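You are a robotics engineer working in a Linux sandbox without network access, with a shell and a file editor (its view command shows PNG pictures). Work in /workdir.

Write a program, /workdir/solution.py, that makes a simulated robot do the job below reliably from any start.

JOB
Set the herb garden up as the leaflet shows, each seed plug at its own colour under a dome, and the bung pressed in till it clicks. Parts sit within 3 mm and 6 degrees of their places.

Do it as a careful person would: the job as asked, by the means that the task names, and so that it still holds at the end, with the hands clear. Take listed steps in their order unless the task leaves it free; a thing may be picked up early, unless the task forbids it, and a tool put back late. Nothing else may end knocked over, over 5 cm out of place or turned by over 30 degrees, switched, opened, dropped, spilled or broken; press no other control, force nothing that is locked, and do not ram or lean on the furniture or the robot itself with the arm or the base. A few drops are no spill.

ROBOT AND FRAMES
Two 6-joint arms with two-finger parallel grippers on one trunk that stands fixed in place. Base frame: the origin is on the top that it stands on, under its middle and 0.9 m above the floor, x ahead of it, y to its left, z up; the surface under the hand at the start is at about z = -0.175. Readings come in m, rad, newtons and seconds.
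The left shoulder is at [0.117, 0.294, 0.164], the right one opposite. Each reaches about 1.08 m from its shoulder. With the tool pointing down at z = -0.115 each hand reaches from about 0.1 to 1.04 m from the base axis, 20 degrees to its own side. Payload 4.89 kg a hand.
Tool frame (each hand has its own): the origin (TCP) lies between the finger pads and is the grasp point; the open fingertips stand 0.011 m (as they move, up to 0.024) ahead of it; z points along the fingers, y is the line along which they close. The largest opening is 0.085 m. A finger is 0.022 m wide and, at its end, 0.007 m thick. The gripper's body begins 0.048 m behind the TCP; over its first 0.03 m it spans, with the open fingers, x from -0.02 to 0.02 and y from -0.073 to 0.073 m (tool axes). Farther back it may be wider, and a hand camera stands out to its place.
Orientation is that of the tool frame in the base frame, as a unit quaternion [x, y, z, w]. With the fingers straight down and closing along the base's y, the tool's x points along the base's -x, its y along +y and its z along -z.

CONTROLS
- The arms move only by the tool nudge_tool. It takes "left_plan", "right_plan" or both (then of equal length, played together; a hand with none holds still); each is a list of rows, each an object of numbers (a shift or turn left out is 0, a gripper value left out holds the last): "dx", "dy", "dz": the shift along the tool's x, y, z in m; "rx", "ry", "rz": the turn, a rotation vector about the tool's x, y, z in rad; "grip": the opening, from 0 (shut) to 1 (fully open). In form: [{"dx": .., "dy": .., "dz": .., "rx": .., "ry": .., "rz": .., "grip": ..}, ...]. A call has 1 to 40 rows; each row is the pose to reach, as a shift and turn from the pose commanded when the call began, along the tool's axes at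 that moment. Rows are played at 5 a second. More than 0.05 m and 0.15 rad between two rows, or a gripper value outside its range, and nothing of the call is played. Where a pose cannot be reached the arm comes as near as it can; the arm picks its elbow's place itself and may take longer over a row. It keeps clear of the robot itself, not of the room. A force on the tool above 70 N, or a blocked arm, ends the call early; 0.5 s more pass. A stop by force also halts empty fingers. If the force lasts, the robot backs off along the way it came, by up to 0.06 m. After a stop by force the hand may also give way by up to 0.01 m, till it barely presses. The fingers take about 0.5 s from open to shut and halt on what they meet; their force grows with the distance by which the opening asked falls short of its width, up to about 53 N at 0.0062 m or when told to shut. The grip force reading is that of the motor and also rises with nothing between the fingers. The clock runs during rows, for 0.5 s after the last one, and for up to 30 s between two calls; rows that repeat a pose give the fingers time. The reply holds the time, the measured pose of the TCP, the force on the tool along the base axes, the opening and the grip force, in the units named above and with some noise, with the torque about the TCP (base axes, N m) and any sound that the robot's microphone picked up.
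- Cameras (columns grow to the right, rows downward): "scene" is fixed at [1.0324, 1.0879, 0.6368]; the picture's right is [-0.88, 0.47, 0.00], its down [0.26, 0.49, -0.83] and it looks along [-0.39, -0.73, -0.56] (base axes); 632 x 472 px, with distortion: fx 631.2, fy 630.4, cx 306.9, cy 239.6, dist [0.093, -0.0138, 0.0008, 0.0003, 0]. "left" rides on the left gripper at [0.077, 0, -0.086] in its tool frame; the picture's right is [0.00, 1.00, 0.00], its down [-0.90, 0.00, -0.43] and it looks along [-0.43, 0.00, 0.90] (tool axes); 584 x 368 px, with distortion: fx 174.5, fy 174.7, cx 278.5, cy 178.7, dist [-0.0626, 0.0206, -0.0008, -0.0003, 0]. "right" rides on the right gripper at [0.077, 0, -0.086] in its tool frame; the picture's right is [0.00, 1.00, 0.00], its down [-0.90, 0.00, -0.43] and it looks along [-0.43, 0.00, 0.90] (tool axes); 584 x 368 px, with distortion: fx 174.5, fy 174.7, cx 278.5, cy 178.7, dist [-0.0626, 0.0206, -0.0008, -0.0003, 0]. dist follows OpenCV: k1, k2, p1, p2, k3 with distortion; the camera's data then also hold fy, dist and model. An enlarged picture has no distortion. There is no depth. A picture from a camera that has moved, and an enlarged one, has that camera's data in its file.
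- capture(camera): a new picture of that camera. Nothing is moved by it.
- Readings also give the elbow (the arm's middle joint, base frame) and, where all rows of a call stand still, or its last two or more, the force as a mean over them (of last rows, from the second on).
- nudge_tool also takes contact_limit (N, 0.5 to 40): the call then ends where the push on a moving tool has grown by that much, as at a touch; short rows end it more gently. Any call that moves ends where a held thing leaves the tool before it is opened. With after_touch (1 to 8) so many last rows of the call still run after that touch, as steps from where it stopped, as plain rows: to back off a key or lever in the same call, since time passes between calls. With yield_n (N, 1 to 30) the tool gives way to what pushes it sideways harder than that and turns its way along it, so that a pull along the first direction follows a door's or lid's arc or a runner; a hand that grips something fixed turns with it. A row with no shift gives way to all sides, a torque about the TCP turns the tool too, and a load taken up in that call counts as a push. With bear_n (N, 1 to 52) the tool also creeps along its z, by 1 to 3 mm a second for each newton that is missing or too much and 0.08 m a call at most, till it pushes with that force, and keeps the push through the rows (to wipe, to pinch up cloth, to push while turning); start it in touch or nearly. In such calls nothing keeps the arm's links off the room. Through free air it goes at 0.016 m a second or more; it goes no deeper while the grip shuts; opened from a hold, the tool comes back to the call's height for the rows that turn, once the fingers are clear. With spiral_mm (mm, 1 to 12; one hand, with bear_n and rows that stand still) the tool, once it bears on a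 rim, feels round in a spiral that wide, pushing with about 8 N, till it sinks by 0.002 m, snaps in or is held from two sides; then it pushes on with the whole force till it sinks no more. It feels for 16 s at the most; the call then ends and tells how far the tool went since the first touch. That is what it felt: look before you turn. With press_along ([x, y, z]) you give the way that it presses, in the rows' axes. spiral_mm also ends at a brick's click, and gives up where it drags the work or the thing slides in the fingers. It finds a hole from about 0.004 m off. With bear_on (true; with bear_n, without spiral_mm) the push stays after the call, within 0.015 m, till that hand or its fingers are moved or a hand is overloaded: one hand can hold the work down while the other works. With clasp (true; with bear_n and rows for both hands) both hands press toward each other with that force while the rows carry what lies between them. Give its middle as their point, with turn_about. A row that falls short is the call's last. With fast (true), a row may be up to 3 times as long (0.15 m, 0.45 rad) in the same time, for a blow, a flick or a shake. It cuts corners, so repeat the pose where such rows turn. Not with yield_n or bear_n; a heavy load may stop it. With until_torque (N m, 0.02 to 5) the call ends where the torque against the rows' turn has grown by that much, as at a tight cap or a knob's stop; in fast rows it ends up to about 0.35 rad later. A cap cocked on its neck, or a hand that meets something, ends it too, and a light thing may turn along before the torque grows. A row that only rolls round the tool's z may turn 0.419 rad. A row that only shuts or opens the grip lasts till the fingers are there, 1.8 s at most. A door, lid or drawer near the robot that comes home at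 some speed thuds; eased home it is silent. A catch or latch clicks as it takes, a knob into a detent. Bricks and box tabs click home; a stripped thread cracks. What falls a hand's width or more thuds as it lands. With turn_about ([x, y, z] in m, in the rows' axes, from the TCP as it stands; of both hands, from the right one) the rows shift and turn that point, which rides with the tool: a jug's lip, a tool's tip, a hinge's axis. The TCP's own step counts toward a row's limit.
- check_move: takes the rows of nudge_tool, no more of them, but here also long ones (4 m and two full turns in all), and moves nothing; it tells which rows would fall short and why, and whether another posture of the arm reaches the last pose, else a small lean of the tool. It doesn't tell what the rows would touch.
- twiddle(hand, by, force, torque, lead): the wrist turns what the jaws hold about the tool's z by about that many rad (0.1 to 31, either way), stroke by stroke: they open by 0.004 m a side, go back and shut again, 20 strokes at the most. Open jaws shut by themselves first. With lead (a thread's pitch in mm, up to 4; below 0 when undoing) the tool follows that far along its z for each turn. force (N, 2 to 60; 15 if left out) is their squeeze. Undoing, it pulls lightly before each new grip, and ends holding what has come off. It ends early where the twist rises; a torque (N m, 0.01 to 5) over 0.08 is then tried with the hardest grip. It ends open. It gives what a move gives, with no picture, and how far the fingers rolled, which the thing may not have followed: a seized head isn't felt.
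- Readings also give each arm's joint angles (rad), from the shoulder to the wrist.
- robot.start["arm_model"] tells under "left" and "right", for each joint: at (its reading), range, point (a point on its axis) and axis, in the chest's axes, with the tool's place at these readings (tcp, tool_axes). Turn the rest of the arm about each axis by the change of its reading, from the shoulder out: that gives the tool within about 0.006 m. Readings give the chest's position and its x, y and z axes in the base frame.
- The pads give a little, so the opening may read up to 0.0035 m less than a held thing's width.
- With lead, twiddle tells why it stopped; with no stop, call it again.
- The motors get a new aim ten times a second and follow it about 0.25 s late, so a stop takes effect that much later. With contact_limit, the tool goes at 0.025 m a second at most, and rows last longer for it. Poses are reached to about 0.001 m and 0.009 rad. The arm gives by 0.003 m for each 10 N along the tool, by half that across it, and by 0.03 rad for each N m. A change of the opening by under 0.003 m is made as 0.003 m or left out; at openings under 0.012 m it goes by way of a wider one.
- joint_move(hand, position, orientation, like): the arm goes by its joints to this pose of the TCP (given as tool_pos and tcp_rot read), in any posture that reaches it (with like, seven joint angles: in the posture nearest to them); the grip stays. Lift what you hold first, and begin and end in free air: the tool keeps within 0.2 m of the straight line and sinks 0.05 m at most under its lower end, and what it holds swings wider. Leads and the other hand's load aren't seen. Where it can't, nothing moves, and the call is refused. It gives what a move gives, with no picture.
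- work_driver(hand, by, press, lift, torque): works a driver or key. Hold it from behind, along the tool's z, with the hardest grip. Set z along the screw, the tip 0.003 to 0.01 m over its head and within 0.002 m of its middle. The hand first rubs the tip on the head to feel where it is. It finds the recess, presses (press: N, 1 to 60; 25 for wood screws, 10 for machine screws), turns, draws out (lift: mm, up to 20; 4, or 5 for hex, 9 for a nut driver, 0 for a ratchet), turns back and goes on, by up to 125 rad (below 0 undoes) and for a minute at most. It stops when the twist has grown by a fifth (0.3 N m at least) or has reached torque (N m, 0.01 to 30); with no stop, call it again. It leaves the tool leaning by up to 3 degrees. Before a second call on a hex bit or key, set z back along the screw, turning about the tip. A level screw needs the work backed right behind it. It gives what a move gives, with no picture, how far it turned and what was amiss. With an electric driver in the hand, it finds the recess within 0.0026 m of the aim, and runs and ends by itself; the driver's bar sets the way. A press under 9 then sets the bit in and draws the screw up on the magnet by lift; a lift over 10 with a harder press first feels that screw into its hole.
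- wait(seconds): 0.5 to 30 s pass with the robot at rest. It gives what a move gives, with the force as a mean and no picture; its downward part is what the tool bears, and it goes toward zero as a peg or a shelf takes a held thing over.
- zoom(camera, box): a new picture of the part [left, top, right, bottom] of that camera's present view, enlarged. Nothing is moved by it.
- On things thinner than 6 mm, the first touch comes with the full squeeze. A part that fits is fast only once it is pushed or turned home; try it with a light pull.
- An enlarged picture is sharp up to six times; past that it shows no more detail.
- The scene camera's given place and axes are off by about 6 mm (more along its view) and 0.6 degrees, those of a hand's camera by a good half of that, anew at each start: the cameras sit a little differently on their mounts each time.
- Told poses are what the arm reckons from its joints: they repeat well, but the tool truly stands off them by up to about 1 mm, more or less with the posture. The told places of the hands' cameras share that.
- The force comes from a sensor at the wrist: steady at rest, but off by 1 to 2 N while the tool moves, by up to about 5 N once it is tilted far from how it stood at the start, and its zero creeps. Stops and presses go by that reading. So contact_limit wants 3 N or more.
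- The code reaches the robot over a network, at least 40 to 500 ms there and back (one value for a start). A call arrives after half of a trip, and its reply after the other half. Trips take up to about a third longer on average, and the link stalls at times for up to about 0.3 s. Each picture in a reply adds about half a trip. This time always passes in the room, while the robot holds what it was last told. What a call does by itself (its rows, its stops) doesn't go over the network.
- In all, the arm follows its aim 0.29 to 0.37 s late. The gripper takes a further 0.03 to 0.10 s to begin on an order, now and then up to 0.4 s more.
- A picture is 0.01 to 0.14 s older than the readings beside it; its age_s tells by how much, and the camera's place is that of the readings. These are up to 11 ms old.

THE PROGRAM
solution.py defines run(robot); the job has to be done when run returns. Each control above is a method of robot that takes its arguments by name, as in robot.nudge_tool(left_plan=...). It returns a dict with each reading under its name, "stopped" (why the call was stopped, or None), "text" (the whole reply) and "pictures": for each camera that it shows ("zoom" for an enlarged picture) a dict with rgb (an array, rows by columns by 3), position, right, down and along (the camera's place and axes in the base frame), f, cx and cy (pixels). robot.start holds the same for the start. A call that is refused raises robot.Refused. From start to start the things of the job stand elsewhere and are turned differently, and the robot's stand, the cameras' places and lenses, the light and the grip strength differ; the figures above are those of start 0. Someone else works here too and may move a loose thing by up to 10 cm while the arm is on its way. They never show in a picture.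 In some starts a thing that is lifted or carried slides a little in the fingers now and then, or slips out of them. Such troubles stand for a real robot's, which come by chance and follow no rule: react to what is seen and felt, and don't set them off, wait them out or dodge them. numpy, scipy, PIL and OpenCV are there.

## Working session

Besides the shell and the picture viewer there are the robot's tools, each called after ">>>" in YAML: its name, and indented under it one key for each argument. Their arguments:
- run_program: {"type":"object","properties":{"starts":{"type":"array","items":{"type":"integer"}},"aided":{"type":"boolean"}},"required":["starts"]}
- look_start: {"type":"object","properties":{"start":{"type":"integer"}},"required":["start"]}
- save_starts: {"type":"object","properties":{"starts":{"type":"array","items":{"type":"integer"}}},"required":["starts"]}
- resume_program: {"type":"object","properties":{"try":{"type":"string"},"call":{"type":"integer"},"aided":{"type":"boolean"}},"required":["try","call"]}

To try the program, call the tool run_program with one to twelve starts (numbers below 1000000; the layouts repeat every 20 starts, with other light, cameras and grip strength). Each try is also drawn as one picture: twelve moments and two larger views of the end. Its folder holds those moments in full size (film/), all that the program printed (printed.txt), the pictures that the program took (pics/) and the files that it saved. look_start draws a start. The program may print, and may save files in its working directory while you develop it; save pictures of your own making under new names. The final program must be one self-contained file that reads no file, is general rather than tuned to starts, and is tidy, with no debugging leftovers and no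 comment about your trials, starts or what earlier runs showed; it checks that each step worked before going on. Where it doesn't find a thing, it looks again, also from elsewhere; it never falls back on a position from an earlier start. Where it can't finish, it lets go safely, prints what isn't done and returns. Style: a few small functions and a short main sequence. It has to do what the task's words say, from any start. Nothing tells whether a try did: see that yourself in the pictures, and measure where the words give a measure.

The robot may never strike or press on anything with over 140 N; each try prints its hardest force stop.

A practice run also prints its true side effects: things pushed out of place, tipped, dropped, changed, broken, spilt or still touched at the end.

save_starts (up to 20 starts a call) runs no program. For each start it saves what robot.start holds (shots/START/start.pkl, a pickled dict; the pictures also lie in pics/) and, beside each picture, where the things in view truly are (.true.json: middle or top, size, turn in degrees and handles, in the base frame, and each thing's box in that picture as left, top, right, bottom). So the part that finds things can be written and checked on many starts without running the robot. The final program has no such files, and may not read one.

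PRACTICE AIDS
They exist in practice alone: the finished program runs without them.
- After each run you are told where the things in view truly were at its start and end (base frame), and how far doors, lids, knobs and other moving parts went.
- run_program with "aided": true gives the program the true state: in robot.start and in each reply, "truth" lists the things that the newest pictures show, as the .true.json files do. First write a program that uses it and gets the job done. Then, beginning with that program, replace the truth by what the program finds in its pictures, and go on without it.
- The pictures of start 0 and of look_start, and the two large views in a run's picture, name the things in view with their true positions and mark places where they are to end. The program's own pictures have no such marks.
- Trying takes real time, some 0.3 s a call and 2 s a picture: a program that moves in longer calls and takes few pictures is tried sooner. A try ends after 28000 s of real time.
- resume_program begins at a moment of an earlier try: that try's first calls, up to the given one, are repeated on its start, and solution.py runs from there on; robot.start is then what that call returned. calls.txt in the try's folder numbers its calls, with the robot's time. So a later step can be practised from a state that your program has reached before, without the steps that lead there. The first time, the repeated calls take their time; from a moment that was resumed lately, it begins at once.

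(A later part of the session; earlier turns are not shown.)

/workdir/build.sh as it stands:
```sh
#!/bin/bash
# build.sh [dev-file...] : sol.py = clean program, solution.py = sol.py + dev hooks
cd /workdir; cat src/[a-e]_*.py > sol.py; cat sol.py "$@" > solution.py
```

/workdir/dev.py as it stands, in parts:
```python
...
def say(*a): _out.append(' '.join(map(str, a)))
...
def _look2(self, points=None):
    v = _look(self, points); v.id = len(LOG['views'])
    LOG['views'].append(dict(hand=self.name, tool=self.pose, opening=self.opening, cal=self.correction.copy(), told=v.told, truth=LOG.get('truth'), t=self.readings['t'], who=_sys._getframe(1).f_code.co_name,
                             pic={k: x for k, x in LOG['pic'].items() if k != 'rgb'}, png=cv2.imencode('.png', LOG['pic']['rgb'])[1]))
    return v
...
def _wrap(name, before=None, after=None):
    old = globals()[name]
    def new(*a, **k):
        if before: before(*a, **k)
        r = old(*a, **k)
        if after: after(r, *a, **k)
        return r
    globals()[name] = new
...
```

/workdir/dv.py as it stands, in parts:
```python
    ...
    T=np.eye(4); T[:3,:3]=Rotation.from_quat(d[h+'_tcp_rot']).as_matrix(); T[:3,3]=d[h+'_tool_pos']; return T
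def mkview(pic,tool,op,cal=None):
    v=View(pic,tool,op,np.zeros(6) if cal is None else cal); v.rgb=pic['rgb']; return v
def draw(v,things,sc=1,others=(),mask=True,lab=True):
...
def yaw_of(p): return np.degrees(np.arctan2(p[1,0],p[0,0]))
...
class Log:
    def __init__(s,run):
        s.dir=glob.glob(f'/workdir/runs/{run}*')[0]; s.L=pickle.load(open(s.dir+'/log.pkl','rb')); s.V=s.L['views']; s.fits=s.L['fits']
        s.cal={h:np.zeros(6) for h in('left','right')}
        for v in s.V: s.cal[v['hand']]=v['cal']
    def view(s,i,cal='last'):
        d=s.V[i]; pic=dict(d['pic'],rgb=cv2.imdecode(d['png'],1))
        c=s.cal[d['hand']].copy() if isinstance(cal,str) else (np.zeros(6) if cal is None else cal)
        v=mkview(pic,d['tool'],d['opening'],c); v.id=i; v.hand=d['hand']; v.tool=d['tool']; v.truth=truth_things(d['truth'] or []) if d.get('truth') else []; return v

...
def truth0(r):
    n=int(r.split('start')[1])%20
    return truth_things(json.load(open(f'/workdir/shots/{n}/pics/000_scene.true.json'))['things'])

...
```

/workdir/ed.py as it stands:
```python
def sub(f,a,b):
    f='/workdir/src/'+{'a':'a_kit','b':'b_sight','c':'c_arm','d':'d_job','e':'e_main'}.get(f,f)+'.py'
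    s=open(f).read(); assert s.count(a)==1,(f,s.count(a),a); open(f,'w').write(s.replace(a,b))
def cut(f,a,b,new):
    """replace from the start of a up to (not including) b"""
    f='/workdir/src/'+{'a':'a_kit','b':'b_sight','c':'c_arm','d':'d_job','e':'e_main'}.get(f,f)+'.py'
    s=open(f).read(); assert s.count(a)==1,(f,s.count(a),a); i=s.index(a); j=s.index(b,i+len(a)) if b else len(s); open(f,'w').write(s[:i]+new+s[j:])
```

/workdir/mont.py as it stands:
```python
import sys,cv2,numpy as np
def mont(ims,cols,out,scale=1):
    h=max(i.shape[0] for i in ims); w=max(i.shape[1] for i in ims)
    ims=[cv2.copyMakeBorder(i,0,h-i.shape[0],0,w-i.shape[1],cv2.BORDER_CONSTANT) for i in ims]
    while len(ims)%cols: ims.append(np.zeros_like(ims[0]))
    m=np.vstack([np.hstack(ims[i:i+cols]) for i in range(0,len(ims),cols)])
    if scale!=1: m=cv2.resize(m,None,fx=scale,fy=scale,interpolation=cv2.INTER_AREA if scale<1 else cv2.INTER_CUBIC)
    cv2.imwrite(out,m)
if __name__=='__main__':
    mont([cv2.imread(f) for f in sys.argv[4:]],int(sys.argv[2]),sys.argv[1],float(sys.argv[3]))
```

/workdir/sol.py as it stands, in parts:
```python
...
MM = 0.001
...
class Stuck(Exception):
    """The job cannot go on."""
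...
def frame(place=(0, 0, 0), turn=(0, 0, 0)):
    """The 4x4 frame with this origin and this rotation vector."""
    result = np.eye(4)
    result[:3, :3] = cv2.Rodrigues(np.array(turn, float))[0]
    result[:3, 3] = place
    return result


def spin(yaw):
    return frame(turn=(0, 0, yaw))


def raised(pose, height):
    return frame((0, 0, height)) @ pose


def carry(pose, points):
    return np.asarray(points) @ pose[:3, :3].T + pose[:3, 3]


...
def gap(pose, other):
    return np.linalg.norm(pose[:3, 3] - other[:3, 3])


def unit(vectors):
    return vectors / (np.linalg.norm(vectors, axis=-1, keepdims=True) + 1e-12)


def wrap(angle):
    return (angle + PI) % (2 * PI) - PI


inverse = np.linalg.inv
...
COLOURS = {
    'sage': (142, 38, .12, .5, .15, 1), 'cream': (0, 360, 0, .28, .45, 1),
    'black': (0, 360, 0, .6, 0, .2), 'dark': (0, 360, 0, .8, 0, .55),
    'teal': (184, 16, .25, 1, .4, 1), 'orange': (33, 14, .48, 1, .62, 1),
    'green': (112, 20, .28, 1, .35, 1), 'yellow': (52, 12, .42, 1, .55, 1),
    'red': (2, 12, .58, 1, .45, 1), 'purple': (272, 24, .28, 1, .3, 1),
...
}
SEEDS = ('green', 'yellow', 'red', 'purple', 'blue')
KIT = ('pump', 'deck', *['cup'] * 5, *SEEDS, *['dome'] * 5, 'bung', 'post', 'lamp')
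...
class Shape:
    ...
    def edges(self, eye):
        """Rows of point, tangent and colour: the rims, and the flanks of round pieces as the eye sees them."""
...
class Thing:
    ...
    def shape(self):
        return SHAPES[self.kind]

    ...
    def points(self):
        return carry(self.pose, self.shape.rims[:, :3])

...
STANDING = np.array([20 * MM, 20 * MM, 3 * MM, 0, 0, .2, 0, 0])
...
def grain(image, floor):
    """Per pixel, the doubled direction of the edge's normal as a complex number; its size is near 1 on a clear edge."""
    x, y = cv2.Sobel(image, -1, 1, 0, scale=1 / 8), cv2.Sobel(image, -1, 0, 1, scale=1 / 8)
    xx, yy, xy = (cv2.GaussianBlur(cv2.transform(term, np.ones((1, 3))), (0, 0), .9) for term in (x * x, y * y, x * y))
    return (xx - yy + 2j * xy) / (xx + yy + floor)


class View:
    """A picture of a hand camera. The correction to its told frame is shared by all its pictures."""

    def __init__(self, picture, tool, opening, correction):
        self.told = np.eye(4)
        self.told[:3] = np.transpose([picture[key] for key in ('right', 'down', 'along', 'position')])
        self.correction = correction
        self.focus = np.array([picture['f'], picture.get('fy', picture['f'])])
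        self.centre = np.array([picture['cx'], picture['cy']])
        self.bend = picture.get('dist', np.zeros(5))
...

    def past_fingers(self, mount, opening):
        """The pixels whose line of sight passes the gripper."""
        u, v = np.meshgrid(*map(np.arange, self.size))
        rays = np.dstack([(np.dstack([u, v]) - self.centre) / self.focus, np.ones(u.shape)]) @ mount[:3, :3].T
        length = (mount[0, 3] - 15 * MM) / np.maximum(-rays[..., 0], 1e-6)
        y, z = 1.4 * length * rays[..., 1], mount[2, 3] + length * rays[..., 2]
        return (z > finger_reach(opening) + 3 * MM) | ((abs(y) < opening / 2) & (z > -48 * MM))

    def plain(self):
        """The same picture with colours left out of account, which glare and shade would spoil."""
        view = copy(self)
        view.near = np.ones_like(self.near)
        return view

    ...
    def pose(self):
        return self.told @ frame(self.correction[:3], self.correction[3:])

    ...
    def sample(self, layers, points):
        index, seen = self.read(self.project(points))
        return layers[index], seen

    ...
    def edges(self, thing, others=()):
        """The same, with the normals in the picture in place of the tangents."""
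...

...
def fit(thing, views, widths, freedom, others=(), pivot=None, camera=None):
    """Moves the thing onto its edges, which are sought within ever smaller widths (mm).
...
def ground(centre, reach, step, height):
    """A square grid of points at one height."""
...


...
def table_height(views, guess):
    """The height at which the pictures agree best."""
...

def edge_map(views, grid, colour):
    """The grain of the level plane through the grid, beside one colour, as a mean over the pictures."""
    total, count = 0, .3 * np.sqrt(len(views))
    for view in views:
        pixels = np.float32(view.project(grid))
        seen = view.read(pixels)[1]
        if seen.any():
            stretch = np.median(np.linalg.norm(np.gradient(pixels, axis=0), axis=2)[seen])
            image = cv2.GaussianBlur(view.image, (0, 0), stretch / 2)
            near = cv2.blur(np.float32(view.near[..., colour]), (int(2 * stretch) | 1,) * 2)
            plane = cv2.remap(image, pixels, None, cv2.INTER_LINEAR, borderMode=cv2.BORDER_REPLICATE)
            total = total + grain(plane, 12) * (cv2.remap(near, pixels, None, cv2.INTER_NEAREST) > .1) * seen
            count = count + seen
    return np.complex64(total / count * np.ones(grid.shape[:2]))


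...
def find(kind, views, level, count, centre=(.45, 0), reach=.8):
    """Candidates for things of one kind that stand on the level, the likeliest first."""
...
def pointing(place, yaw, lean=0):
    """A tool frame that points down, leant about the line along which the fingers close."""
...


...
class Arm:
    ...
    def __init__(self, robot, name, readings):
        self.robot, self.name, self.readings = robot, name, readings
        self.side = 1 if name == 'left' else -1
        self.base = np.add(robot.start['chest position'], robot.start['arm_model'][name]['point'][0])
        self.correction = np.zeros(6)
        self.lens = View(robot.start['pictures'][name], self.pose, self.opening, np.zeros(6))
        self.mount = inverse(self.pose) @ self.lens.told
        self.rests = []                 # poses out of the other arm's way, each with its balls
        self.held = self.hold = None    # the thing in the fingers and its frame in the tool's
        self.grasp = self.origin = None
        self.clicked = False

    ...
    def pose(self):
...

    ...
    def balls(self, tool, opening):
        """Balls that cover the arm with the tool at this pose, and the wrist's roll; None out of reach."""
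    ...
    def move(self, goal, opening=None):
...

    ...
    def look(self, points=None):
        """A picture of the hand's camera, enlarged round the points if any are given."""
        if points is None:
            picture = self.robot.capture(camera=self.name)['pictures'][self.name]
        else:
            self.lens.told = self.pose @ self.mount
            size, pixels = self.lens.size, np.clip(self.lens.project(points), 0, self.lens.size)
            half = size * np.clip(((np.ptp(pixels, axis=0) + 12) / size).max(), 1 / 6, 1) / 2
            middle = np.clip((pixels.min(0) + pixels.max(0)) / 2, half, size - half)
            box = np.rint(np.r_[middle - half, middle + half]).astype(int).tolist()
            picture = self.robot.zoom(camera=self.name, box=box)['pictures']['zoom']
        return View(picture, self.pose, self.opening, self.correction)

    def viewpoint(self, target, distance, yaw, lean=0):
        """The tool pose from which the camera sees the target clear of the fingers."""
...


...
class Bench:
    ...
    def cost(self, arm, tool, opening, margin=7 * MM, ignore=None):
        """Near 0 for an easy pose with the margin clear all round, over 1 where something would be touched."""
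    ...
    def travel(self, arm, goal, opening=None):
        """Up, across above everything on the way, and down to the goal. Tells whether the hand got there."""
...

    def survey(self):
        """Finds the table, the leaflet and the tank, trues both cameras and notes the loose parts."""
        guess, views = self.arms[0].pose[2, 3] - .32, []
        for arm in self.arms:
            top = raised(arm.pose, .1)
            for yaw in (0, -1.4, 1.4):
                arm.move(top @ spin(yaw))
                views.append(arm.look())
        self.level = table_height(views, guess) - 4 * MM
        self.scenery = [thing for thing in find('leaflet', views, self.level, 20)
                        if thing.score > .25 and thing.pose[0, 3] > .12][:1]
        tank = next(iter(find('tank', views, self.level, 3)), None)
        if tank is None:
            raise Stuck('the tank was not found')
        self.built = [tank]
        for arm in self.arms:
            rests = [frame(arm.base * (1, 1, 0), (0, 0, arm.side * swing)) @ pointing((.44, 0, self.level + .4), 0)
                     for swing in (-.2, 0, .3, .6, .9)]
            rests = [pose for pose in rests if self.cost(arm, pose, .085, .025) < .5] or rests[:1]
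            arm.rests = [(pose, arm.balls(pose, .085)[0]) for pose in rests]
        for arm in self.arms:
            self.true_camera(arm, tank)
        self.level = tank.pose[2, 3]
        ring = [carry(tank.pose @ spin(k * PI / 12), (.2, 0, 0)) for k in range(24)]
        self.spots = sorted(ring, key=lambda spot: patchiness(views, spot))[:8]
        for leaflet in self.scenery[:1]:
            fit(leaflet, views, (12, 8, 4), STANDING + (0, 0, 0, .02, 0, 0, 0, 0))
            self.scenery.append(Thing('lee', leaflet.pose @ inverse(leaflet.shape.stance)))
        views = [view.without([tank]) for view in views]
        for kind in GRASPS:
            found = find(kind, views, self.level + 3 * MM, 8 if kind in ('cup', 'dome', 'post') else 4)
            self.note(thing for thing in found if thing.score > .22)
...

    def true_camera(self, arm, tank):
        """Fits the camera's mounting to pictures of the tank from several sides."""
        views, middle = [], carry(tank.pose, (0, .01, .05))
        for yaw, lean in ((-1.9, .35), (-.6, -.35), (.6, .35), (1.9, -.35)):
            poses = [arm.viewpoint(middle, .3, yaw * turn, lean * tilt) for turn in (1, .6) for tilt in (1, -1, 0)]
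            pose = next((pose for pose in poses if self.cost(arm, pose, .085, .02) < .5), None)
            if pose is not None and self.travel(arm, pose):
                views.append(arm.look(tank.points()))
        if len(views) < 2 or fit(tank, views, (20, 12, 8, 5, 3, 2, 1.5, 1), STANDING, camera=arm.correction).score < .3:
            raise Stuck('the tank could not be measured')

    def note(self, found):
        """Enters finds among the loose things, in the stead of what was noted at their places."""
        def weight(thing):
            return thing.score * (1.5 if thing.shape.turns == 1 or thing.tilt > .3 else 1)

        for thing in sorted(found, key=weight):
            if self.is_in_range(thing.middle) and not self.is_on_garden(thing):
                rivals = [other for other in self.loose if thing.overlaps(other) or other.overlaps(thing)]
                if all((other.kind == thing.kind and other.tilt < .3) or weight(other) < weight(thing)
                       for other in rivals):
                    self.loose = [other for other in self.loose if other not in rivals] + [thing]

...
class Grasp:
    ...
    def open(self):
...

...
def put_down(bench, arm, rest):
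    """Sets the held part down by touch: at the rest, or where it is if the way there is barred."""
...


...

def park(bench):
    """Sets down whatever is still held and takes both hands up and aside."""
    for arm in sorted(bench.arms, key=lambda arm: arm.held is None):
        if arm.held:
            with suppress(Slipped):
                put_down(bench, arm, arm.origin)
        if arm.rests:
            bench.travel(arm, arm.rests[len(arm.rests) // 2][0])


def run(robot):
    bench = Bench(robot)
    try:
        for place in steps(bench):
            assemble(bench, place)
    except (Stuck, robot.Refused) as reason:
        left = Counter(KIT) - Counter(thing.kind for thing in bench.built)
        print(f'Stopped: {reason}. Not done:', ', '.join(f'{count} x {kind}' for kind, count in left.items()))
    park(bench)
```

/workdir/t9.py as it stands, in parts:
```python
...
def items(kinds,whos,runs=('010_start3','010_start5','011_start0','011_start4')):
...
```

View /workdir/v/a.png

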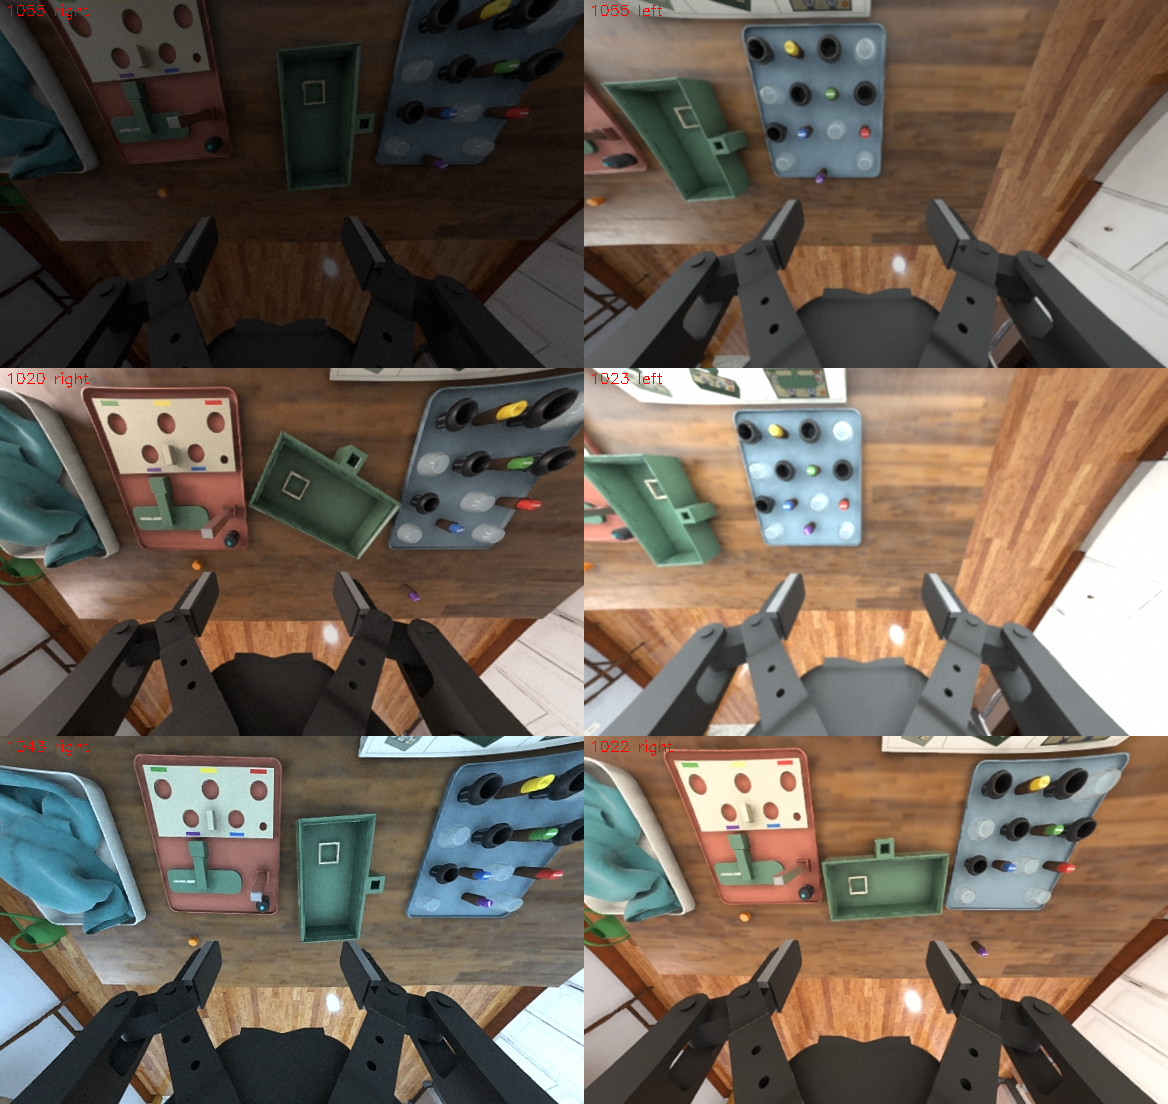

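```bash
cd /workdir && cat > t29.py <<'E'
from dv import *
import os
for d in sorted(glob.glob('runs/02[1-5]_*')):
    if not os.path.exists(d+'/log.pkl'): continue
    L=Log(os.path.basename(d))
    for h in('left','right'):
        M=[];
        for i,v in enumerate(L.V):
            if v['hand']!=h: continue
            im=cv2.imdecode(v['png'],1); M.append((im.mean(),np.percentile(im.max(2),95),'dist' in v['pic'] and np.any(v['pic']['dist'])))
        M=np.array(M); f=M[:,2]>0
        print(os.path.basename(d),h.ljust(5),'full',M[f,0].round().astype(int)[:5],'zoom n%d'%(~f).sum(),np.percentile(M[~f,0],[0,10,50,90,100]).round() if (~f).any() else '','p95',np.percentile(M[~f,1],[0,10,50,90,100]).round() if (~f).any() else '')
E
python t29.py; cat shots/1055/pics/000_right.json; echo; cat shots/1055/pics/000_left.json; python -c "
import pickle; s=pickle.load(open('/workdir/shots/1055/start.pkl','rb')); print(s['text'][:1500]); print(s.keys())"
```

```text
021_start10 left  full [ 99 109 111] zoom n7 [111. 111. 115. 126. 128.] p95 [189. 193. 216. 228. 237.]
021_start10 right full [116 110 113] zoom n5 [119. 121. 127. 134. 137.] p95 [211. 217. 233. 243. 245.]
021_start11 left  full [133 138 151] zoom n19 [ 95. 102. 130. 154. 164.] p95 [177. 191. 231. 255. 255.]
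021_start11 right full [124 122 146] zoom n9 [118. 125. 133. 153. 154.] p95 [202. 217. 230. 255. 255.]
021_start16 left  full [113 128 104] zoom n10 [110. 115. 143. 164. 170.] p95 [183. 226. 254. 255. 255.]
021_start16 right full [ 95 153 115] zoom n4 [101. 101. 105. 122. 129.] p95 [179. 187. 214. 231. 235.]
021_start6 left  full [115 147 127] zoom n5 [119. 120. 121. 127. 132.] p95 [198. 199. 224. 250. 251.]
021_start6 right full [103 144 126] zoom n4 [108. 112. 122. 131. 134.] p95 [178. 189. 218. 223. 223.]
021_start8 left  full [ 99 124 123] zoom n5 [124. 125. 127. 131. 131.] p95 [206. 206. 226. 252. 254.]
021_start8 right full [114 123 118] zoom n4 [110. 111. 116. 119. 119.] p95 [178. 188. 218. 231. 234.]
021_start9 left  full [112 112  98] zoom n5 [ 99. 103. 110. 123. 132.] p95 [170. 179. 197. 239. 253.]
021_start9 right full [119 127 118] zoom n4 [ 85.  94. 119. 126. 127.] p95 [145. 163. 222. 250. 254.]
022_start31 left  full [114  97 110  94] zoom n66 [ 83. 105. 129. 147. 156.] p95 [162. 196. 242. 255. 255.]
022_start31 right full [107 103 127  98] zoom n48 [112. 122. 139. 152. 165.] p95 [186. 207. 252. 255. 255.]
022_start32 left  full [119 146 125] zoom n50 [110. 122. 142. 173. 186.] p95 [210. 228. 242. 255. 255.]
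022_start32 right full [111 117 123] zoom n21 [108. 112. 132. 151. 153.] p95 [185. 207. 226. 234. 244.]
022_start33 left  full [101 131 121] zoom n51 [ 92.  97. 120. 143. 150.] p95 [150. 167. 217. 249. 255.]
022_start33 right full [120 116 106] zoom n20 [ 82.  90. 111. 149. 169.] p95 [132. 169. 204. 255. 255.]
022_start34 left  full [114 119 119] zoom n50 [107. 121. 140. 154. 163.] p95 [174. 194. 238. 254. 255.]
022_start34 right full [108 129 126] zoom n24 [ 87. 117. 141. 165. 174.] p95 [164. 209. 250. 255. 255.]
023_start26 left  full [106 125 113] zoom n51 [ 90.  99. 116. 144. 156.] p95 [149. 163. 202. 241. 255.]
023_start26 right full [118 122 111] zoom n23 [ 81.  88. 110. 128. 162.] p95 [145. 148. 193. 218. 252.]
023_start28 left  full [107 148 148 130] zoom n54 [ 98. 109. 132. 162. 182.] p95 [172. 182. 227. 255. 255.]
023_start28 right full [111 125 113  85] zoom n41 [ 80.  89. 105. 137. 148.] p95 [155. 165. 198. 229. 237.]
023_start29 left  full [118 114 111] zoom n52 [ 93. 100. 129. 147. 164.] p95 [150. 166. 223. 255. 255.]
023_start29 right full [128 123 116 120] zoom n24 [ 82.  98. 124. 150. 170.] p95 [153. 165. 225. 253. 255.]
023_start51 left  full [124 118 125 118 131] zoom n57 [103. 124. 146. 172. 186.] p95 [186. 229. 255. 255. 255.]
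023_start51 right full [118 107 121  95] zoom n51 [112. 125. 146. 162. 167.] p95 [170. 218. 244. 255. 255.]
024_start30 left  full [101 109  92] zoom n51 [ 80. 104. 124. 138. 144.] p95 [141. 173. 211. 229. 251.]
024_start30 right full [120 124 111] zoom n22 [ 93. 100. 127. 146. 155.] p95 [155. 172. 230. 243. 255.]
024_start35 left  full [105 141 110] zoom n52 [107. 114. 136. 154. 164.] p95 [174. 192. 237. 254. 255.]
024_start35 right full [102 115 136] zoom n27 [ 93. 106. 130. 150. 155.] p95 [158. 188. 220. 241. 255.]
024_start36 left  full [109 109  99] zoom n52 [106. 113. 131. 144. 151.] p95 [181. 196. 229. 245. 250.]
024_start36 right full [126 139 110] zoom n42 [ 94. 118. 142. 159. 164.] p95 [159. 218. 245. 255. 255.]
024_start71 left  full [123 115 131] zoom n50 [ 97. 105. 130. 157. 174.] p95 [153. 192. 240. 255. 255.]
024_start71 right full [128 129 130] zoom n45 [108. 121. 137. 157. 163.] p95 [191. 219. 243. 255. 255.]
025_start23 left  full [100 119 110] zoom n50 [ 93. 111. 128. 140. 150.] p95 [171. 178. 230. 247. 255.]
025_start23 right full [115 117 104] zoom n22 [ 92. 104. 130. 143. 155.] p95 [171. 186. 242. 255. 255.]
025_start38 left  full [129 136 119] zoom n50 [119. 126. 143. 160. 178.] p95 [191. 222. 248. 255. 255.]
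025_start38 right full [120 121 101] zoom n22 [ 97. 112. 130. 145. 149.] p95 [164. 201. 223. 242. 247.]
025_start39 left  full [106 145 138] zoom n4 [112. 113. 115. 122. 125.] p95 [247. 248. 252. 255. 255.]
025_start39 right full [113 125 122] zoom n0  p95 
025_start56 left  full [ 80 105  93] zoom n58 [ 88.  95. 115. 132. 141.] p95 [147. 159. 200. 227. 248.]
025_start56 right full [110 111 103] zoom n38 [ 73.  91. 120. 144. 156.] p95 [139. 191. 211. 246. 255.]
{"position": [0.5304, -0.0576, 0.2234], "right": [-0.0, 1.0, -0.0002], "down": [0.9029, 0.0001, 0.4299], "along": [0.4299, -0.0002, -0.9029], "f": 174.5, "cx": 278.5, "cy": 178.7, "fy": 174.7, "dist": [-0.0626, 0.0206, -0.0008, -0.0003, 0], "model": "radial", "age_s": 0.03}
{"position": [0.4725, 0.3974, 0.2364], "right": [0.0005, 1.0, -0.0], "down": [0.9033, -0.0004, 0.429], "along": [0.429, -0.0003, -0.9033], "f": 174.5, "cx": 278.5, "cy": 178.7, "fy": 174.7, "dist": [-0.0626, 0.0206, -0.0008, -0.0003, 0], "model": "radial", "age_s": 0.024}t: 0.0
left_tool_pos: [0.55, 0.3978, 0.1496]
left_tcp_rot: [0.0, 1.0, 0.0, -0.001]
left_wrist_force: [0.0, 0.0, 0.0]
left_wrist_torque: [0.0, 0.0, 0.0]
left_opening: 0.0852
left_grip_force: 0.1
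left_joint angles: [-0.23, 0.077, 0.0, 2.018, 2.093, 1.571, -0.232]
left_elbow: [0.0931, 0.421, 0.5879]
right_tool_pos: [0.6067, -0.0583, 0.1383]
right_tcp_rot: [0.0, 1.0, 0.0, 0.0]
right_wrist_force: [0.0, 0.0, 0.0]
right_wrist_torque: [0.0, 0.0, 0.0]
right_opening: 0.0852
right_grip_force: 0.1
right_joint angles: [0.379, 0.454, 0.0, 1.552, 2.007, 1.571, 0.379]
right_elbow: [0.2311, -0.345, 0.546]
chest position: [0.0, -0.0001, 0.1641]
chest axes: [[1.0, -0.0002, 0.0], [0.0002, 1.0, 0.0], [0.0, 0.0, 1.0]]
dict_keys(['stopped', 'text', 't', 'left_tool_pos', 'left_tcp_rot', 'left_wrist_force', 'left_wrist_torque', 'left_opening', 'left_grip_force', 'left_joint angles', 'left_elbow', 'right_tool_pos', 'right_tcp_rot', 'right_wrist_force', 'right_wrist_torque', 'right_opening', 'right_grip_force', 'right_joint angles', 'right_elbow', 'chest position', 'chest axes', 'pictures', 'arm_model'])
```

```bash
cd /workdir && cat > t30.py <<'E'
from dv import *
B=[]
for n in list(range(20))+list(range(1000,1060)):
    st=pickle.load(open(f'shots/{n}/start.pkl','rb'))
    for h in('left','right'):
        im=st['pictures'][h]['rgb'].astype(np.float32); k=max(1,100/im.mean()); im*=k
        g=im.mean(2); hp=im-cv2.GaussianBlur(im,(0,0),1.5)
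        noise=1.48*np.median(abs(hp[325:360,240:330])); nz2=1.48*np.percentile(cv2.blur(abs(hp).mean(2),(9,9))[(g>70)&(g<200)],5)
        G=lambda s:np.hypot(*np.gradient(cv2.GaussianBlur(g,(0,0),s)))
        a,b=G(.6),G(2.5); m=(b>np.percentile(b,95))&(a>=cv2.dilate(a,np.ones((3,3)))*.9)
        B.append((n,h=='left',noise,nz2,np.median(a[m]/b[m])))
B=np.array(B); np.set_printoptions(suppress=True,precision=2)
for c,name in((2,'noise dark'),(3,'noise mid'),(4,'sharp')):
    o=np.argsort(B[:,c]); print(name,np.percentile(B[:,c],[10,50,90])); print(B[o[:4]]); print(B[o[-5:]])
E
python t30.py
```

```text
noise dark [0.76 1.15 2.02]
[[1051.      0.      0.61    0.79    2.55]
 [1015.      1.      0.61    0.72    2.64]
 [1039.      1.      0.62    0.91    3.18]
 [1019.      0.      0.63    0.86    3.06]]
[[1044.      1.      2.28    2.63    3.02]
 [1020.      1.      2.3     2.68    2.77]
 [   7.      0.      2.32    2.43    3.01]
 [   5.      0.      2.33    2.48    2.82]
 [1055.      0.      4.6     4.82    2.73]]
noise mid [0.87 1.36 2.27]
[[1015.      1.      0.61    0.72    2.64]
 [1038.      0.      0.83    0.76    3.06]
 [1027.      0.      0.65    0.77    2.33]
 [1051.      0.      0.61    0.79    2.55]]
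[[   5.      0.      2.33    2.48    2.82]
 [1030.      0.      2.24    2.52    2.93]
 [1044.      1.      2.28    2.63    3.02]
 [1020.      1.      2.3     2.68    2.77]
 [1055.      0.      4.6     4.82    2.73]]
sharp [2.33 2.68 3.07]
[[1033.      0.      1.66    1.82    2.08]
 [   3.      1.      0.81    0.87    2.11]
 [1030.      1.      1.1     1.17    2.18]
 [1016.      1.      1.25    1.45    2.19]]
[[1008.      1.      1.35    1.52    3.17]
 [1024.      0.      1.06    1.09    3.18]
 [1039.      1.      0.62    0.91    3.18]
 [  11.      1.      0.65    0.94    3.18]
 [   6.      1.      1.44    1.82    3.24]]
```

```bash
cd /workdir && cat > t31.py <<'E'
from dv import *
import os
np.set_printoptions(suppress=True,precision=3,linewidth=200)
def ratio(views,tank):
    P=carry(tank.pose,ground((0,0),.05,.005,.06))
    S=[v.sample(v.rgb.astype(float),P) for v in views]; c=np.vstack([a[b] for a,b in S])
    if len(c)<50: return np.full(3,np.nan)
    c=c[c[:,1]>=np.median(c[:,1])]
    r=np.median(c/c[:,1:2].clip(1),0); return r
D=[];K={}
for d in sorted(glob.glob('runs/02[1-5]_*')):
    if not os.path.exists(d+'/log.pkl'): continue
    L=Log(os.path.basename(d)); cast={}
    for f in [f for f in L.fits if f['who']=='true_camera']:
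        tank=Thing('tank',f['pose']); vs=[L.view(i) for i in f['views']]; h=vs[0].hand
        a=ratio(vs,tank); b=ratio([L.view(i) for i in ((0,1,2) if h=='left' else (3,4,5))],tank); D.append((*a,*b)); cast[h]=a
    for f in [f for f in L.fits if f['who']=='inspect' and f['score']>.55 and f['kind'] in (*SEEDS,'bung','deck','lamp','dome')]:
        v=L.view(f['views'][0]); t=Thing(f['kind'],f['pose'])
        P={'deck':np.array([(x,0,6) for x in (-110,-60,-30,30,60,110)])*MM,'lamp':np.array([(x,-72,9) for x in (-60,-40,-30,30,40,60)])*MM}.get(t.kind,t.shape.crown)
        c,s=v.sample(cv2.GaussianBlur(v.rgb.astype(np.float32),(0,0),1.5),carry(t.pose,P))
        if s.any(): K.setdefault(t.kind,[]).append((np.median(c[s],0),cast[v.hand]))
D=np.array(D); nom=np.median(D[:,:3],0); print('nominal',nom,'sd',D[:,:3].std(0)); print('survey/close',np.nanpercentile(D[:,3:]/D[:,:3],[0,10,50,90,100],axis=0))
for k,rows in K.items():
    c=np.array([r[0] for r in rows]); g=np.array([r[1] for r in rows])/nom; g/=g.mean(1,keepdims=True)
    for name,x in(('raw',c),('bal',c/g)):
        hsv=cv2.cvtColor(np.float32(np.minimum(x,255)[None]/255),cv2.COLOR_RGB2HSV)[0]; h0=COLOURS.get({'bung':'orange','lamp':'sage'}.get(k,k),(0,))[0]
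        hsv[:,0]=(hsv[:,0]-h0+180)%360-180
        print(k.ljust(6),name,len(c),'dh',np.percentile(hsv[:,0],[0,10,50,90,100]).round(0),'s',np.percentile(hsv[:,1],[0,10,50,90,100]).round(2),'v',np.percentile(hsv[:,2],[0,10,50,100]).round(2))
print(COLOURS)
E
python t31.py
```

```text
nominal [0.766 1.    0.845] sd [0.031 0.    0.036]
survey/close [[0.904 1.    0.945]
 [0.933 1.    0.953]
 [0.976 1.    0.985]
 [1.005 1.    1.008]
 [1.047 1.    1.021]]
deck   raw 18 dh [38. 45. 50. 72. 99.] s [0.05 0.08 0.14 0.17 0.19] v [0.74 0.77 0.9  1.  ]
deck   bal 18 dh [42. 49. 56. 63. 70.] s [0.07 0.12 0.14 0.15 0.16] v [0.76 0.78 0.88 1.  ]
bung   raw 35 dh [-6. -4.  2. 12. 25.] s [0.24 0.39 0.64 0.7  0.79] v [0.58 0.85 0.99 1.  ]
bung   bal 35 dh [-6. -4.  3. 15. 26.] s [0.24 0.38 0.63 0.72 0.8 ] v [0.57 0.85 0.98 1.  ]
green  raw 15 dh [-8. -7.  1.  7. 10.] s [0.39 0.4  0.43 0.47 0.48] v [0.58 0.6  0.7  0.87]
green  bal 15 dh [-4. -3. -2. -1. -1.] s [0.41 0.42 0.44 0.47 0.48] v [0.58 0.6  0.69 0.88]
yellow raw 15 dh [-2.  1.  7. 10. 16.] s [0.43 0.46 0.52 0.65 0.68] v [0.88 0.91 0.96 0.99]
yellow bal 15 dh [-2.  1.  4.  9. 11.] s [0.4  0.49 0.55 0.64 0.7 ] v [0.87 0.92 0.97 1.  ]
red    raw 15 dh [-2. -1.  1.  2.  2.] s [0.55 0.58 0.66 0.69 0.71] v [0.75 0.83 0.91 0.99]
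red    bal 15 dh [0. 1. 1. 2. 2.] s [0.57 0.59 0.66 0.7  0.71] v [0.76 0.86 0.93 1.  ]
purple raw 15 dh [-12. -10.  -3.   5.   5.] s [0.44 0.46 0.51 0.54 0.56] v [0.56 0.68 0.78 0.97]
purple bal 15 dh [-3. -2. -1.  2.  2.] s [0.4  0.46 0.5  0.52 0.52] v [0.55 0.68 0.75 0.94]
blue   raw 15 dh [-6. -4. -3. -1. -1.] s [0.52 0.56 0.61 0.65 0.65] v [0.7  0.74 0.79 0.98]
blue   bal 15 dh [-8. -5. -3. -1. -1.] s [0.49 0.53 0.6  0.63 0.64] v [0.7  0.72 0.81 0.97]
dome   raw 70 dh [-179. -175. -161. -121.  180.] s [0.06 0.07 0.16 0.23 0.29] v [0.6  0.67 0.83 1.  ]
dome   bal 70 dh [-175. -170. -165. -156.  179.] s [0.05 0.1  0.13 0.15 0.17] v [0.58 0.66 0.83 1.  ]
lamp   raw 15 dh [-25. -20.  -3.   8.  16.] s [0.14 0.17 0.21 0.24 0.26] v [0.43 0.44 0.62 0.77]
lamp   bal 15 dh [-18.  -5.  -2.  -1.  -0.] s [0.13 0.19 0.22 0.24 0.25] v [0.43 0.44 0.63 0.77]
{'sage': (142, 38, 0.12, 0.5, 0.15, 1), 'cream': (0, 360, 0, 0.28, 0.45, 1), 'black': (0, 360, 0, 0.6, 0, 0.2), 'dark': (0, 360, 0, 0.8, 0, 0.55), 'teal': (184, 16, 0.25, 1, 0.4, 1), 'orange': (33, 14, 0.48, 1, 0.62, 1), 'green': (112, 20, 0.28, 1, 0.35, 1), 'yellow': (52, 12, 0.42, 1, 0.55, 1), 'red': (2, 12, 0.58, 1, 0.45, 1), 'purple': (272, 24, 0.28, 1, 0.3, 1), 'blue': (219, 11, 0.45, 1, 0.4, 1), 'pale': (0, 360, 0, 0.3, 0.3, 1), 'any': (0, 360, 0, 1, 0, 1)}
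```

```bash
cd /workdir && cat > t32.py <<'E'
from dv import *
import os,sys
seen=set()
for d in sorted(glob.glob('runs/02[1-5]_*'),reverse=True):
    if not os.path.exists(d+'/log.pkl'): continue
    r=os.path.basename(d); n=int(r.split('start')[1])%20
    if n in seen: continue
    seen.add(n); L=Log(r); views=[L.view(i,None) for i in range(6)]; T=truth0(r)[0]; level=T.pose[2,3]
    out=[]
    for kind,c in(('tank',3),('leaflet',20)):
        for vs in (views,[v.plain() for v in views]):
            f=find(kind,vs,level,c); f=[t for t in f if kind=='tank' or t.pose[0,3]>.12]
            nx=next((t for t in f if gap(t.pose,f[0].pose)>.03 or abs(wrap(np.radians(yaw_of(t.pose)-yaw_of(f[0].pose))))>.3),None)
            out.append('%.2f/%.2f (%4.0f %4.0f %4.0f)'%(f[0].score,nx.score if nx else 0,*(f[0].pose[:2,3]*1000),yaw_of(f[0].pose)) if f else 'none')
    print(r,' | '.join(out),flush=True)
E
timeout 570 python t32.py
```

```text
025_start56 0.59/0.47 ( 553   26  -26) | 0.64/0.49 ( 554   26  -26) | 0.56/0.18 ( 348  248   90) | 0.58/0.23 ( 347  248   90)
025_start39 0.42/0.28 ( 549   46  -86) | 0.66/0.49 ( 551   46  -86) | 0.54/0.21 ( 348  248   90) | 0.31/0.30 ( 571  492    3)
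025_start38 0.57/0.44 ( 553  -39  154) | 0.61/0.47 ( 553  -40  154) | 0.53/0.25 ( 354  147   88) | 0.28/0.26 ( 342 -199  -90)
025_start23 0.61/0.44 ( 574    2    4) | 0.66/0.48 ( 574    2    4) | 0.59/0.21 ( 351  250   90) | 0.59/0.29 ( 351  250   90)
024_start71 0.59/0.41 ( 260   62   15) | 0.61/0.47 ( 260   62   15) | 0.61/0.39 ( 498 -101  -90) | 0.61/0.44 ( 498 -101  -90)
024_start35 0.63/0.45 ( 577   18    5) | 0.64/0.48 ( 577   17    6) | 0.57/0.21 ( 352  200   91) | 0.58/0.27 ( 352  200   91)
024_start30 0.65/0.48 ( 538  -38  149) | 0.67/0.51 ( 538  -39  149) | 0.56/0.32 ( 350  150   90) | 0.27/0.26 ( 741  168   76)
023_start29 0.62/0.46 ( 532   61  161) | 0.65/0.46 ( 532   61  161) | 0.57/0.28 ( 356  248   89) | 0.58/0.29 ( 356  248   89)
023_start28 0.59/0.43 ( 513  -65  -16) | 0.64/0.48 ( 513  -65  -16) | 0.61/0.18 ( 350  149   90) | 0.61/0.24 ( 350  149   90)
023_start26 0.56/0.42 ( 577   51 -165) | 0.60/0.43 ( 577   51 -164) | 0.54/0.23 ( 345  249   90) | 0.26/0.25 ( 812  409   84)
022_start34 0.58/0.44 ( 567  -43  116) | 0.67/0.50 ( 567  -43  116) | 0.51/0.25 ( 351  147   90) | 0.30/0.28 ( 644  763  172)
022_start33 0.61/0.44 ( 539   43   -5) | 0.66/0.48 ( 539   43   -6) | 0.51/0.22 ( 355  251   90) | 0.52/0.28 ( 355  251   90)
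022_start32 0.66/0.47 ( 546   -1  -22) | 0.68/0.49 ( 546   -1  -22) | 0.62/0.28 ( 349  198   90) | 0.62/0.26 ( 349  198   90)
```

```bash
cd /workdir && cp -r src src_bak_025 && cat > e1.py <<'E'
from ed import *
sub('a',"""SEEDS = ('green',""","""SAGE = np.array([.88, 1.15, .97])    # the tank's red, green and blue in neutral light
SEEDS = ('green',""")
cut('b','''    """A picture of a hand camera. The correction''','''    def past_fingers(''','''    """A picture of a hand camera. The correction to its told frame and its colour cast are shared by all of them."""

    def __init__(self, picture, tool, opening, correction, cast):
        self.told = np.eye(4)
        self.told[:3] = np.transpose([picture[key] for key in ('right', 'down', 'along', 'position')])
        self.correction, self.cast = correction, cast
        self.focus = np.array([picture['f'], picture.get('fy', picture['f'])])
        self.centre = np.array([picture['cx'], picture['cy']])
        self.bend = picture.get('dist', np.zeros(5))
        self.raw = np.asarray(picture['rgb'], np.float32) + .5
        self.size = np.array(self.raw.shape[1::-1])
        self.clear = self.past_fingers(inverse(tool) @ self.told, opening)
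        self.develop()

    def develop(self):
        """Takes out the colour cast and any gross error of exposure, then marks colours and edges."""
        rgb = np.float32(self.raw / self.cast / self.raw.mean() * np.clip(self.raw.mean() / 255, .4, .62))
        self.image = cv2.GaussianBlur(np.sqrt(rgb) * 255, (0, 0), .8)
        self.hsv = cv2.cvtColor(cv2.GaussianBlur(np.minimum(rgb, 1), (0, 0), .8), cv2.COLOR_RGB2HSV)
        hue, saturation, value = self.hsv.transpose(2, 0, 1)
        self.masks = np.dstack([(abs((hue - h + 180) % 360 - 180) <= spread) & (s0 <= saturation) & (saturation <= s1)
                                & (v0 <= value) & (value <= v1 + .01)
                                for h, spread, s0, s1, v0, v1 in COLOURS.values()])
        self.near = cv2.dilate(self.masks.astype(np.uint8), np.ones((5, 5), np.uint8))
        self.grain = grain(self.image, 4)
        return self

''')
sub('b','''def edge_map(views''','''def colour_cast(views, tank):
    """A camera's gains for red, green and blue, judged by the better lit half of the tank's inside."""
    inside = carry(tank.pose, ground((0, 0), .05, .005, .06))
    colours = np.vstack([colour[seen] for colour, seen in (view.sample(view.raw, inside) for view in views)])
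    gains = np.median(unit(colours[colours[:, 1] >= np.median(colours[:, 1])] / SAGE), axis=0)
    return np.clip(gains / gains.mean(), .75, 1.3)


def edge_map(views''')
sub('c','''        self.correction = np.zeros(6)
        self.lens = View(robot.start['pictures'][name], self.pose, self.opening, np.zeros(6))
''','''        self.correction, self.cast = np.zeros(6), np.ones(3)
        self.lens = View(robot.start['pictures'][name], self.pose, self.opening, np.zeros(6), self.cast)
''')
sub('c','''        return View(picture, self.pose, self.opening, self.correction)
''','''        return View(picture, self.pose, self.opening, self.correction, self.cast)

    def look_round(self, pose):
        """Pictures in three directions from about this pose."""
        for yaw in (0, -1.4, 1.4):
            self.move(pose @ spin(yaw))
            yield self.look()
''')
cut('d','''    def survey(self):''','''        self.level = tank.pose[2, 3]
''','''    def survey(self):
        """Finds the table, the leaflet and the tank, trues both cameras and notes the loose parts."""
        guess = self.arms[0].pose[2, 3] - .32
        views = [view for arm in self.arms for view in arm.look_round(raised(arm.pose, .1))]
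        self.level = table_height(views, guess) - 4 * MM
        self.scenery = [thing for thing in find('leaflet', views, self.level, 20)
                        if thing.score > .25 and thing.pose[0, 3] > .12][:1]
        for arm in self.arms:
            rests = [frame(arm.base * (1, 1, 0), (0, 0, arm.side * swing)) @ pointing((.44, 0, self.level + .4), 0)
                     for swing in (-.2, 0, .3, .6, .9)]
            rests = [pose for pose in rests if self.cost(arm, pose, .085, .025) < .5] or rests[:1]
            arm.rests = [(pose, arm.balls(pose, .085)[0]) for pose in rests]
        if not self.measure_tank(views):
            self.withdraw()
            views = [view for arm in self.arms for view in arm.look_round(arm.pose)]
            if not self.measure_tank(views):
                raise Stuck('the tank was not found')
        tank, views = self.built[0], [view.develop() for view in views]
''')
cut('d','''    def true_camera(self, arm, tank):''','''    def note(self''','''    def measure_tank(self, views):
        """Finds the tank by its outline and trues both cameras on it. Tells whether that worked."""
        found = find('tank', [view.plain() for view in views], self.level, 3)
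        self.built = [tank for tank in found if tank.score > .4][:1]
        return bool(self.built) and all(self.true_camera(arm, self.built[0]) for arm in self.arms)

    def true_camera(self, arm, tank):
        """Fits the camera's colour cast and mounting to pictures of the tank from several sides."""
        views, middle = [], carry(tank.pose, (0, .01, .05))
        for yaw, lean in ((-1.9, .35), (-.6, -.35), (.6, .35), (1.9, -.35)):
            poses = [arm.viewpoint(middle, .3, yaw * turn, lean * tilt) for turn in (1, .6) for tilt in (1, -1, 0)]
            pose = next((pose for pose in poses if self.cost(arm, pose, .085, .02) < .5), None)
            if pose is not None and self.travel(arm, pose):
                views.append(arm.look(tank.points()))
        if len(views) < 2:
            return False
        arm.cast[:] = colour_cast(views, tank)
        views = [view.develop() for view in views]
        return fit(tank, views, (20, 12, 8, 5, 3, 2, 1.5, 1), STANDING, camera=arm.correction).score > .4

''')
sub('d','''    def survey(self):''','''    def withdraw(self):
        """Takes both hands up and aside."""
        for arm in self.arms:
            if arm.rests:
                self.travel(arm, arm.rests[len(arm.rests) // 2][0])

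    def survey(self):''')
cut('e','''def park(bench):''','''def run(robot)''','''def park(bench):
    """Sets down whatever is still held and takes both hands away."""
    for arm in bench.arms:
        if arm.held:
            with suppress(Slipped):
                put_down(bench, arm, arm.origin)
    bench.withdraw()


''')
E
python e1.py && sed -i "s/v=View(pic,tool,op,np.zeros(6) if cal is None else cal)/v=View(pic,tool,op,np.zeros(6) if cal is None else cal,np.ones(3) if cast is None else cast)/; s/def mkview(pic,tool,op,cal=None)/def mkview(pic,tool,op,cal=None,cast=None)/; s/v=mkview(pic,d\['tool'\],d\['opening'\],c);/v=mkview(pic,d['tool'],d['opening'],c,s.cast[d['hand']]);/; s/for v in s.V: s.cal\[v\['hand'\]\]=v\['cal'\]/s.cast={h:np.ones(3) for h in('left','right')}\n        for v in s.V: s.cal[v['hand']]=v['cal']; s.cast[v['hand']]=v.get('cast',np.ones(3))/" dv.py && sed -i "s/cal=self.correction.copy(),/cal=self.correction.copy(), cast=self.cast.copy(),/" dev.py && cat >> dev.py <<'E'
_wrap('colour_cast', None, lambda r, views, tank: say('  cast', np.round(r, 2), 'means', [int(v.raw.mean()) for v in views]))
E
./build.sh dev.py && awk 'length>120' src/*.py; python -m pyflakes sol.py 2>&1 | head; python -c "
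import numpy as np; a=np.array([.766,1,.845]); print(a/a.mean())"
```

```text
python3.13: No module named pyflakes
[0.88012256 1.14898506 0.97089238]
```

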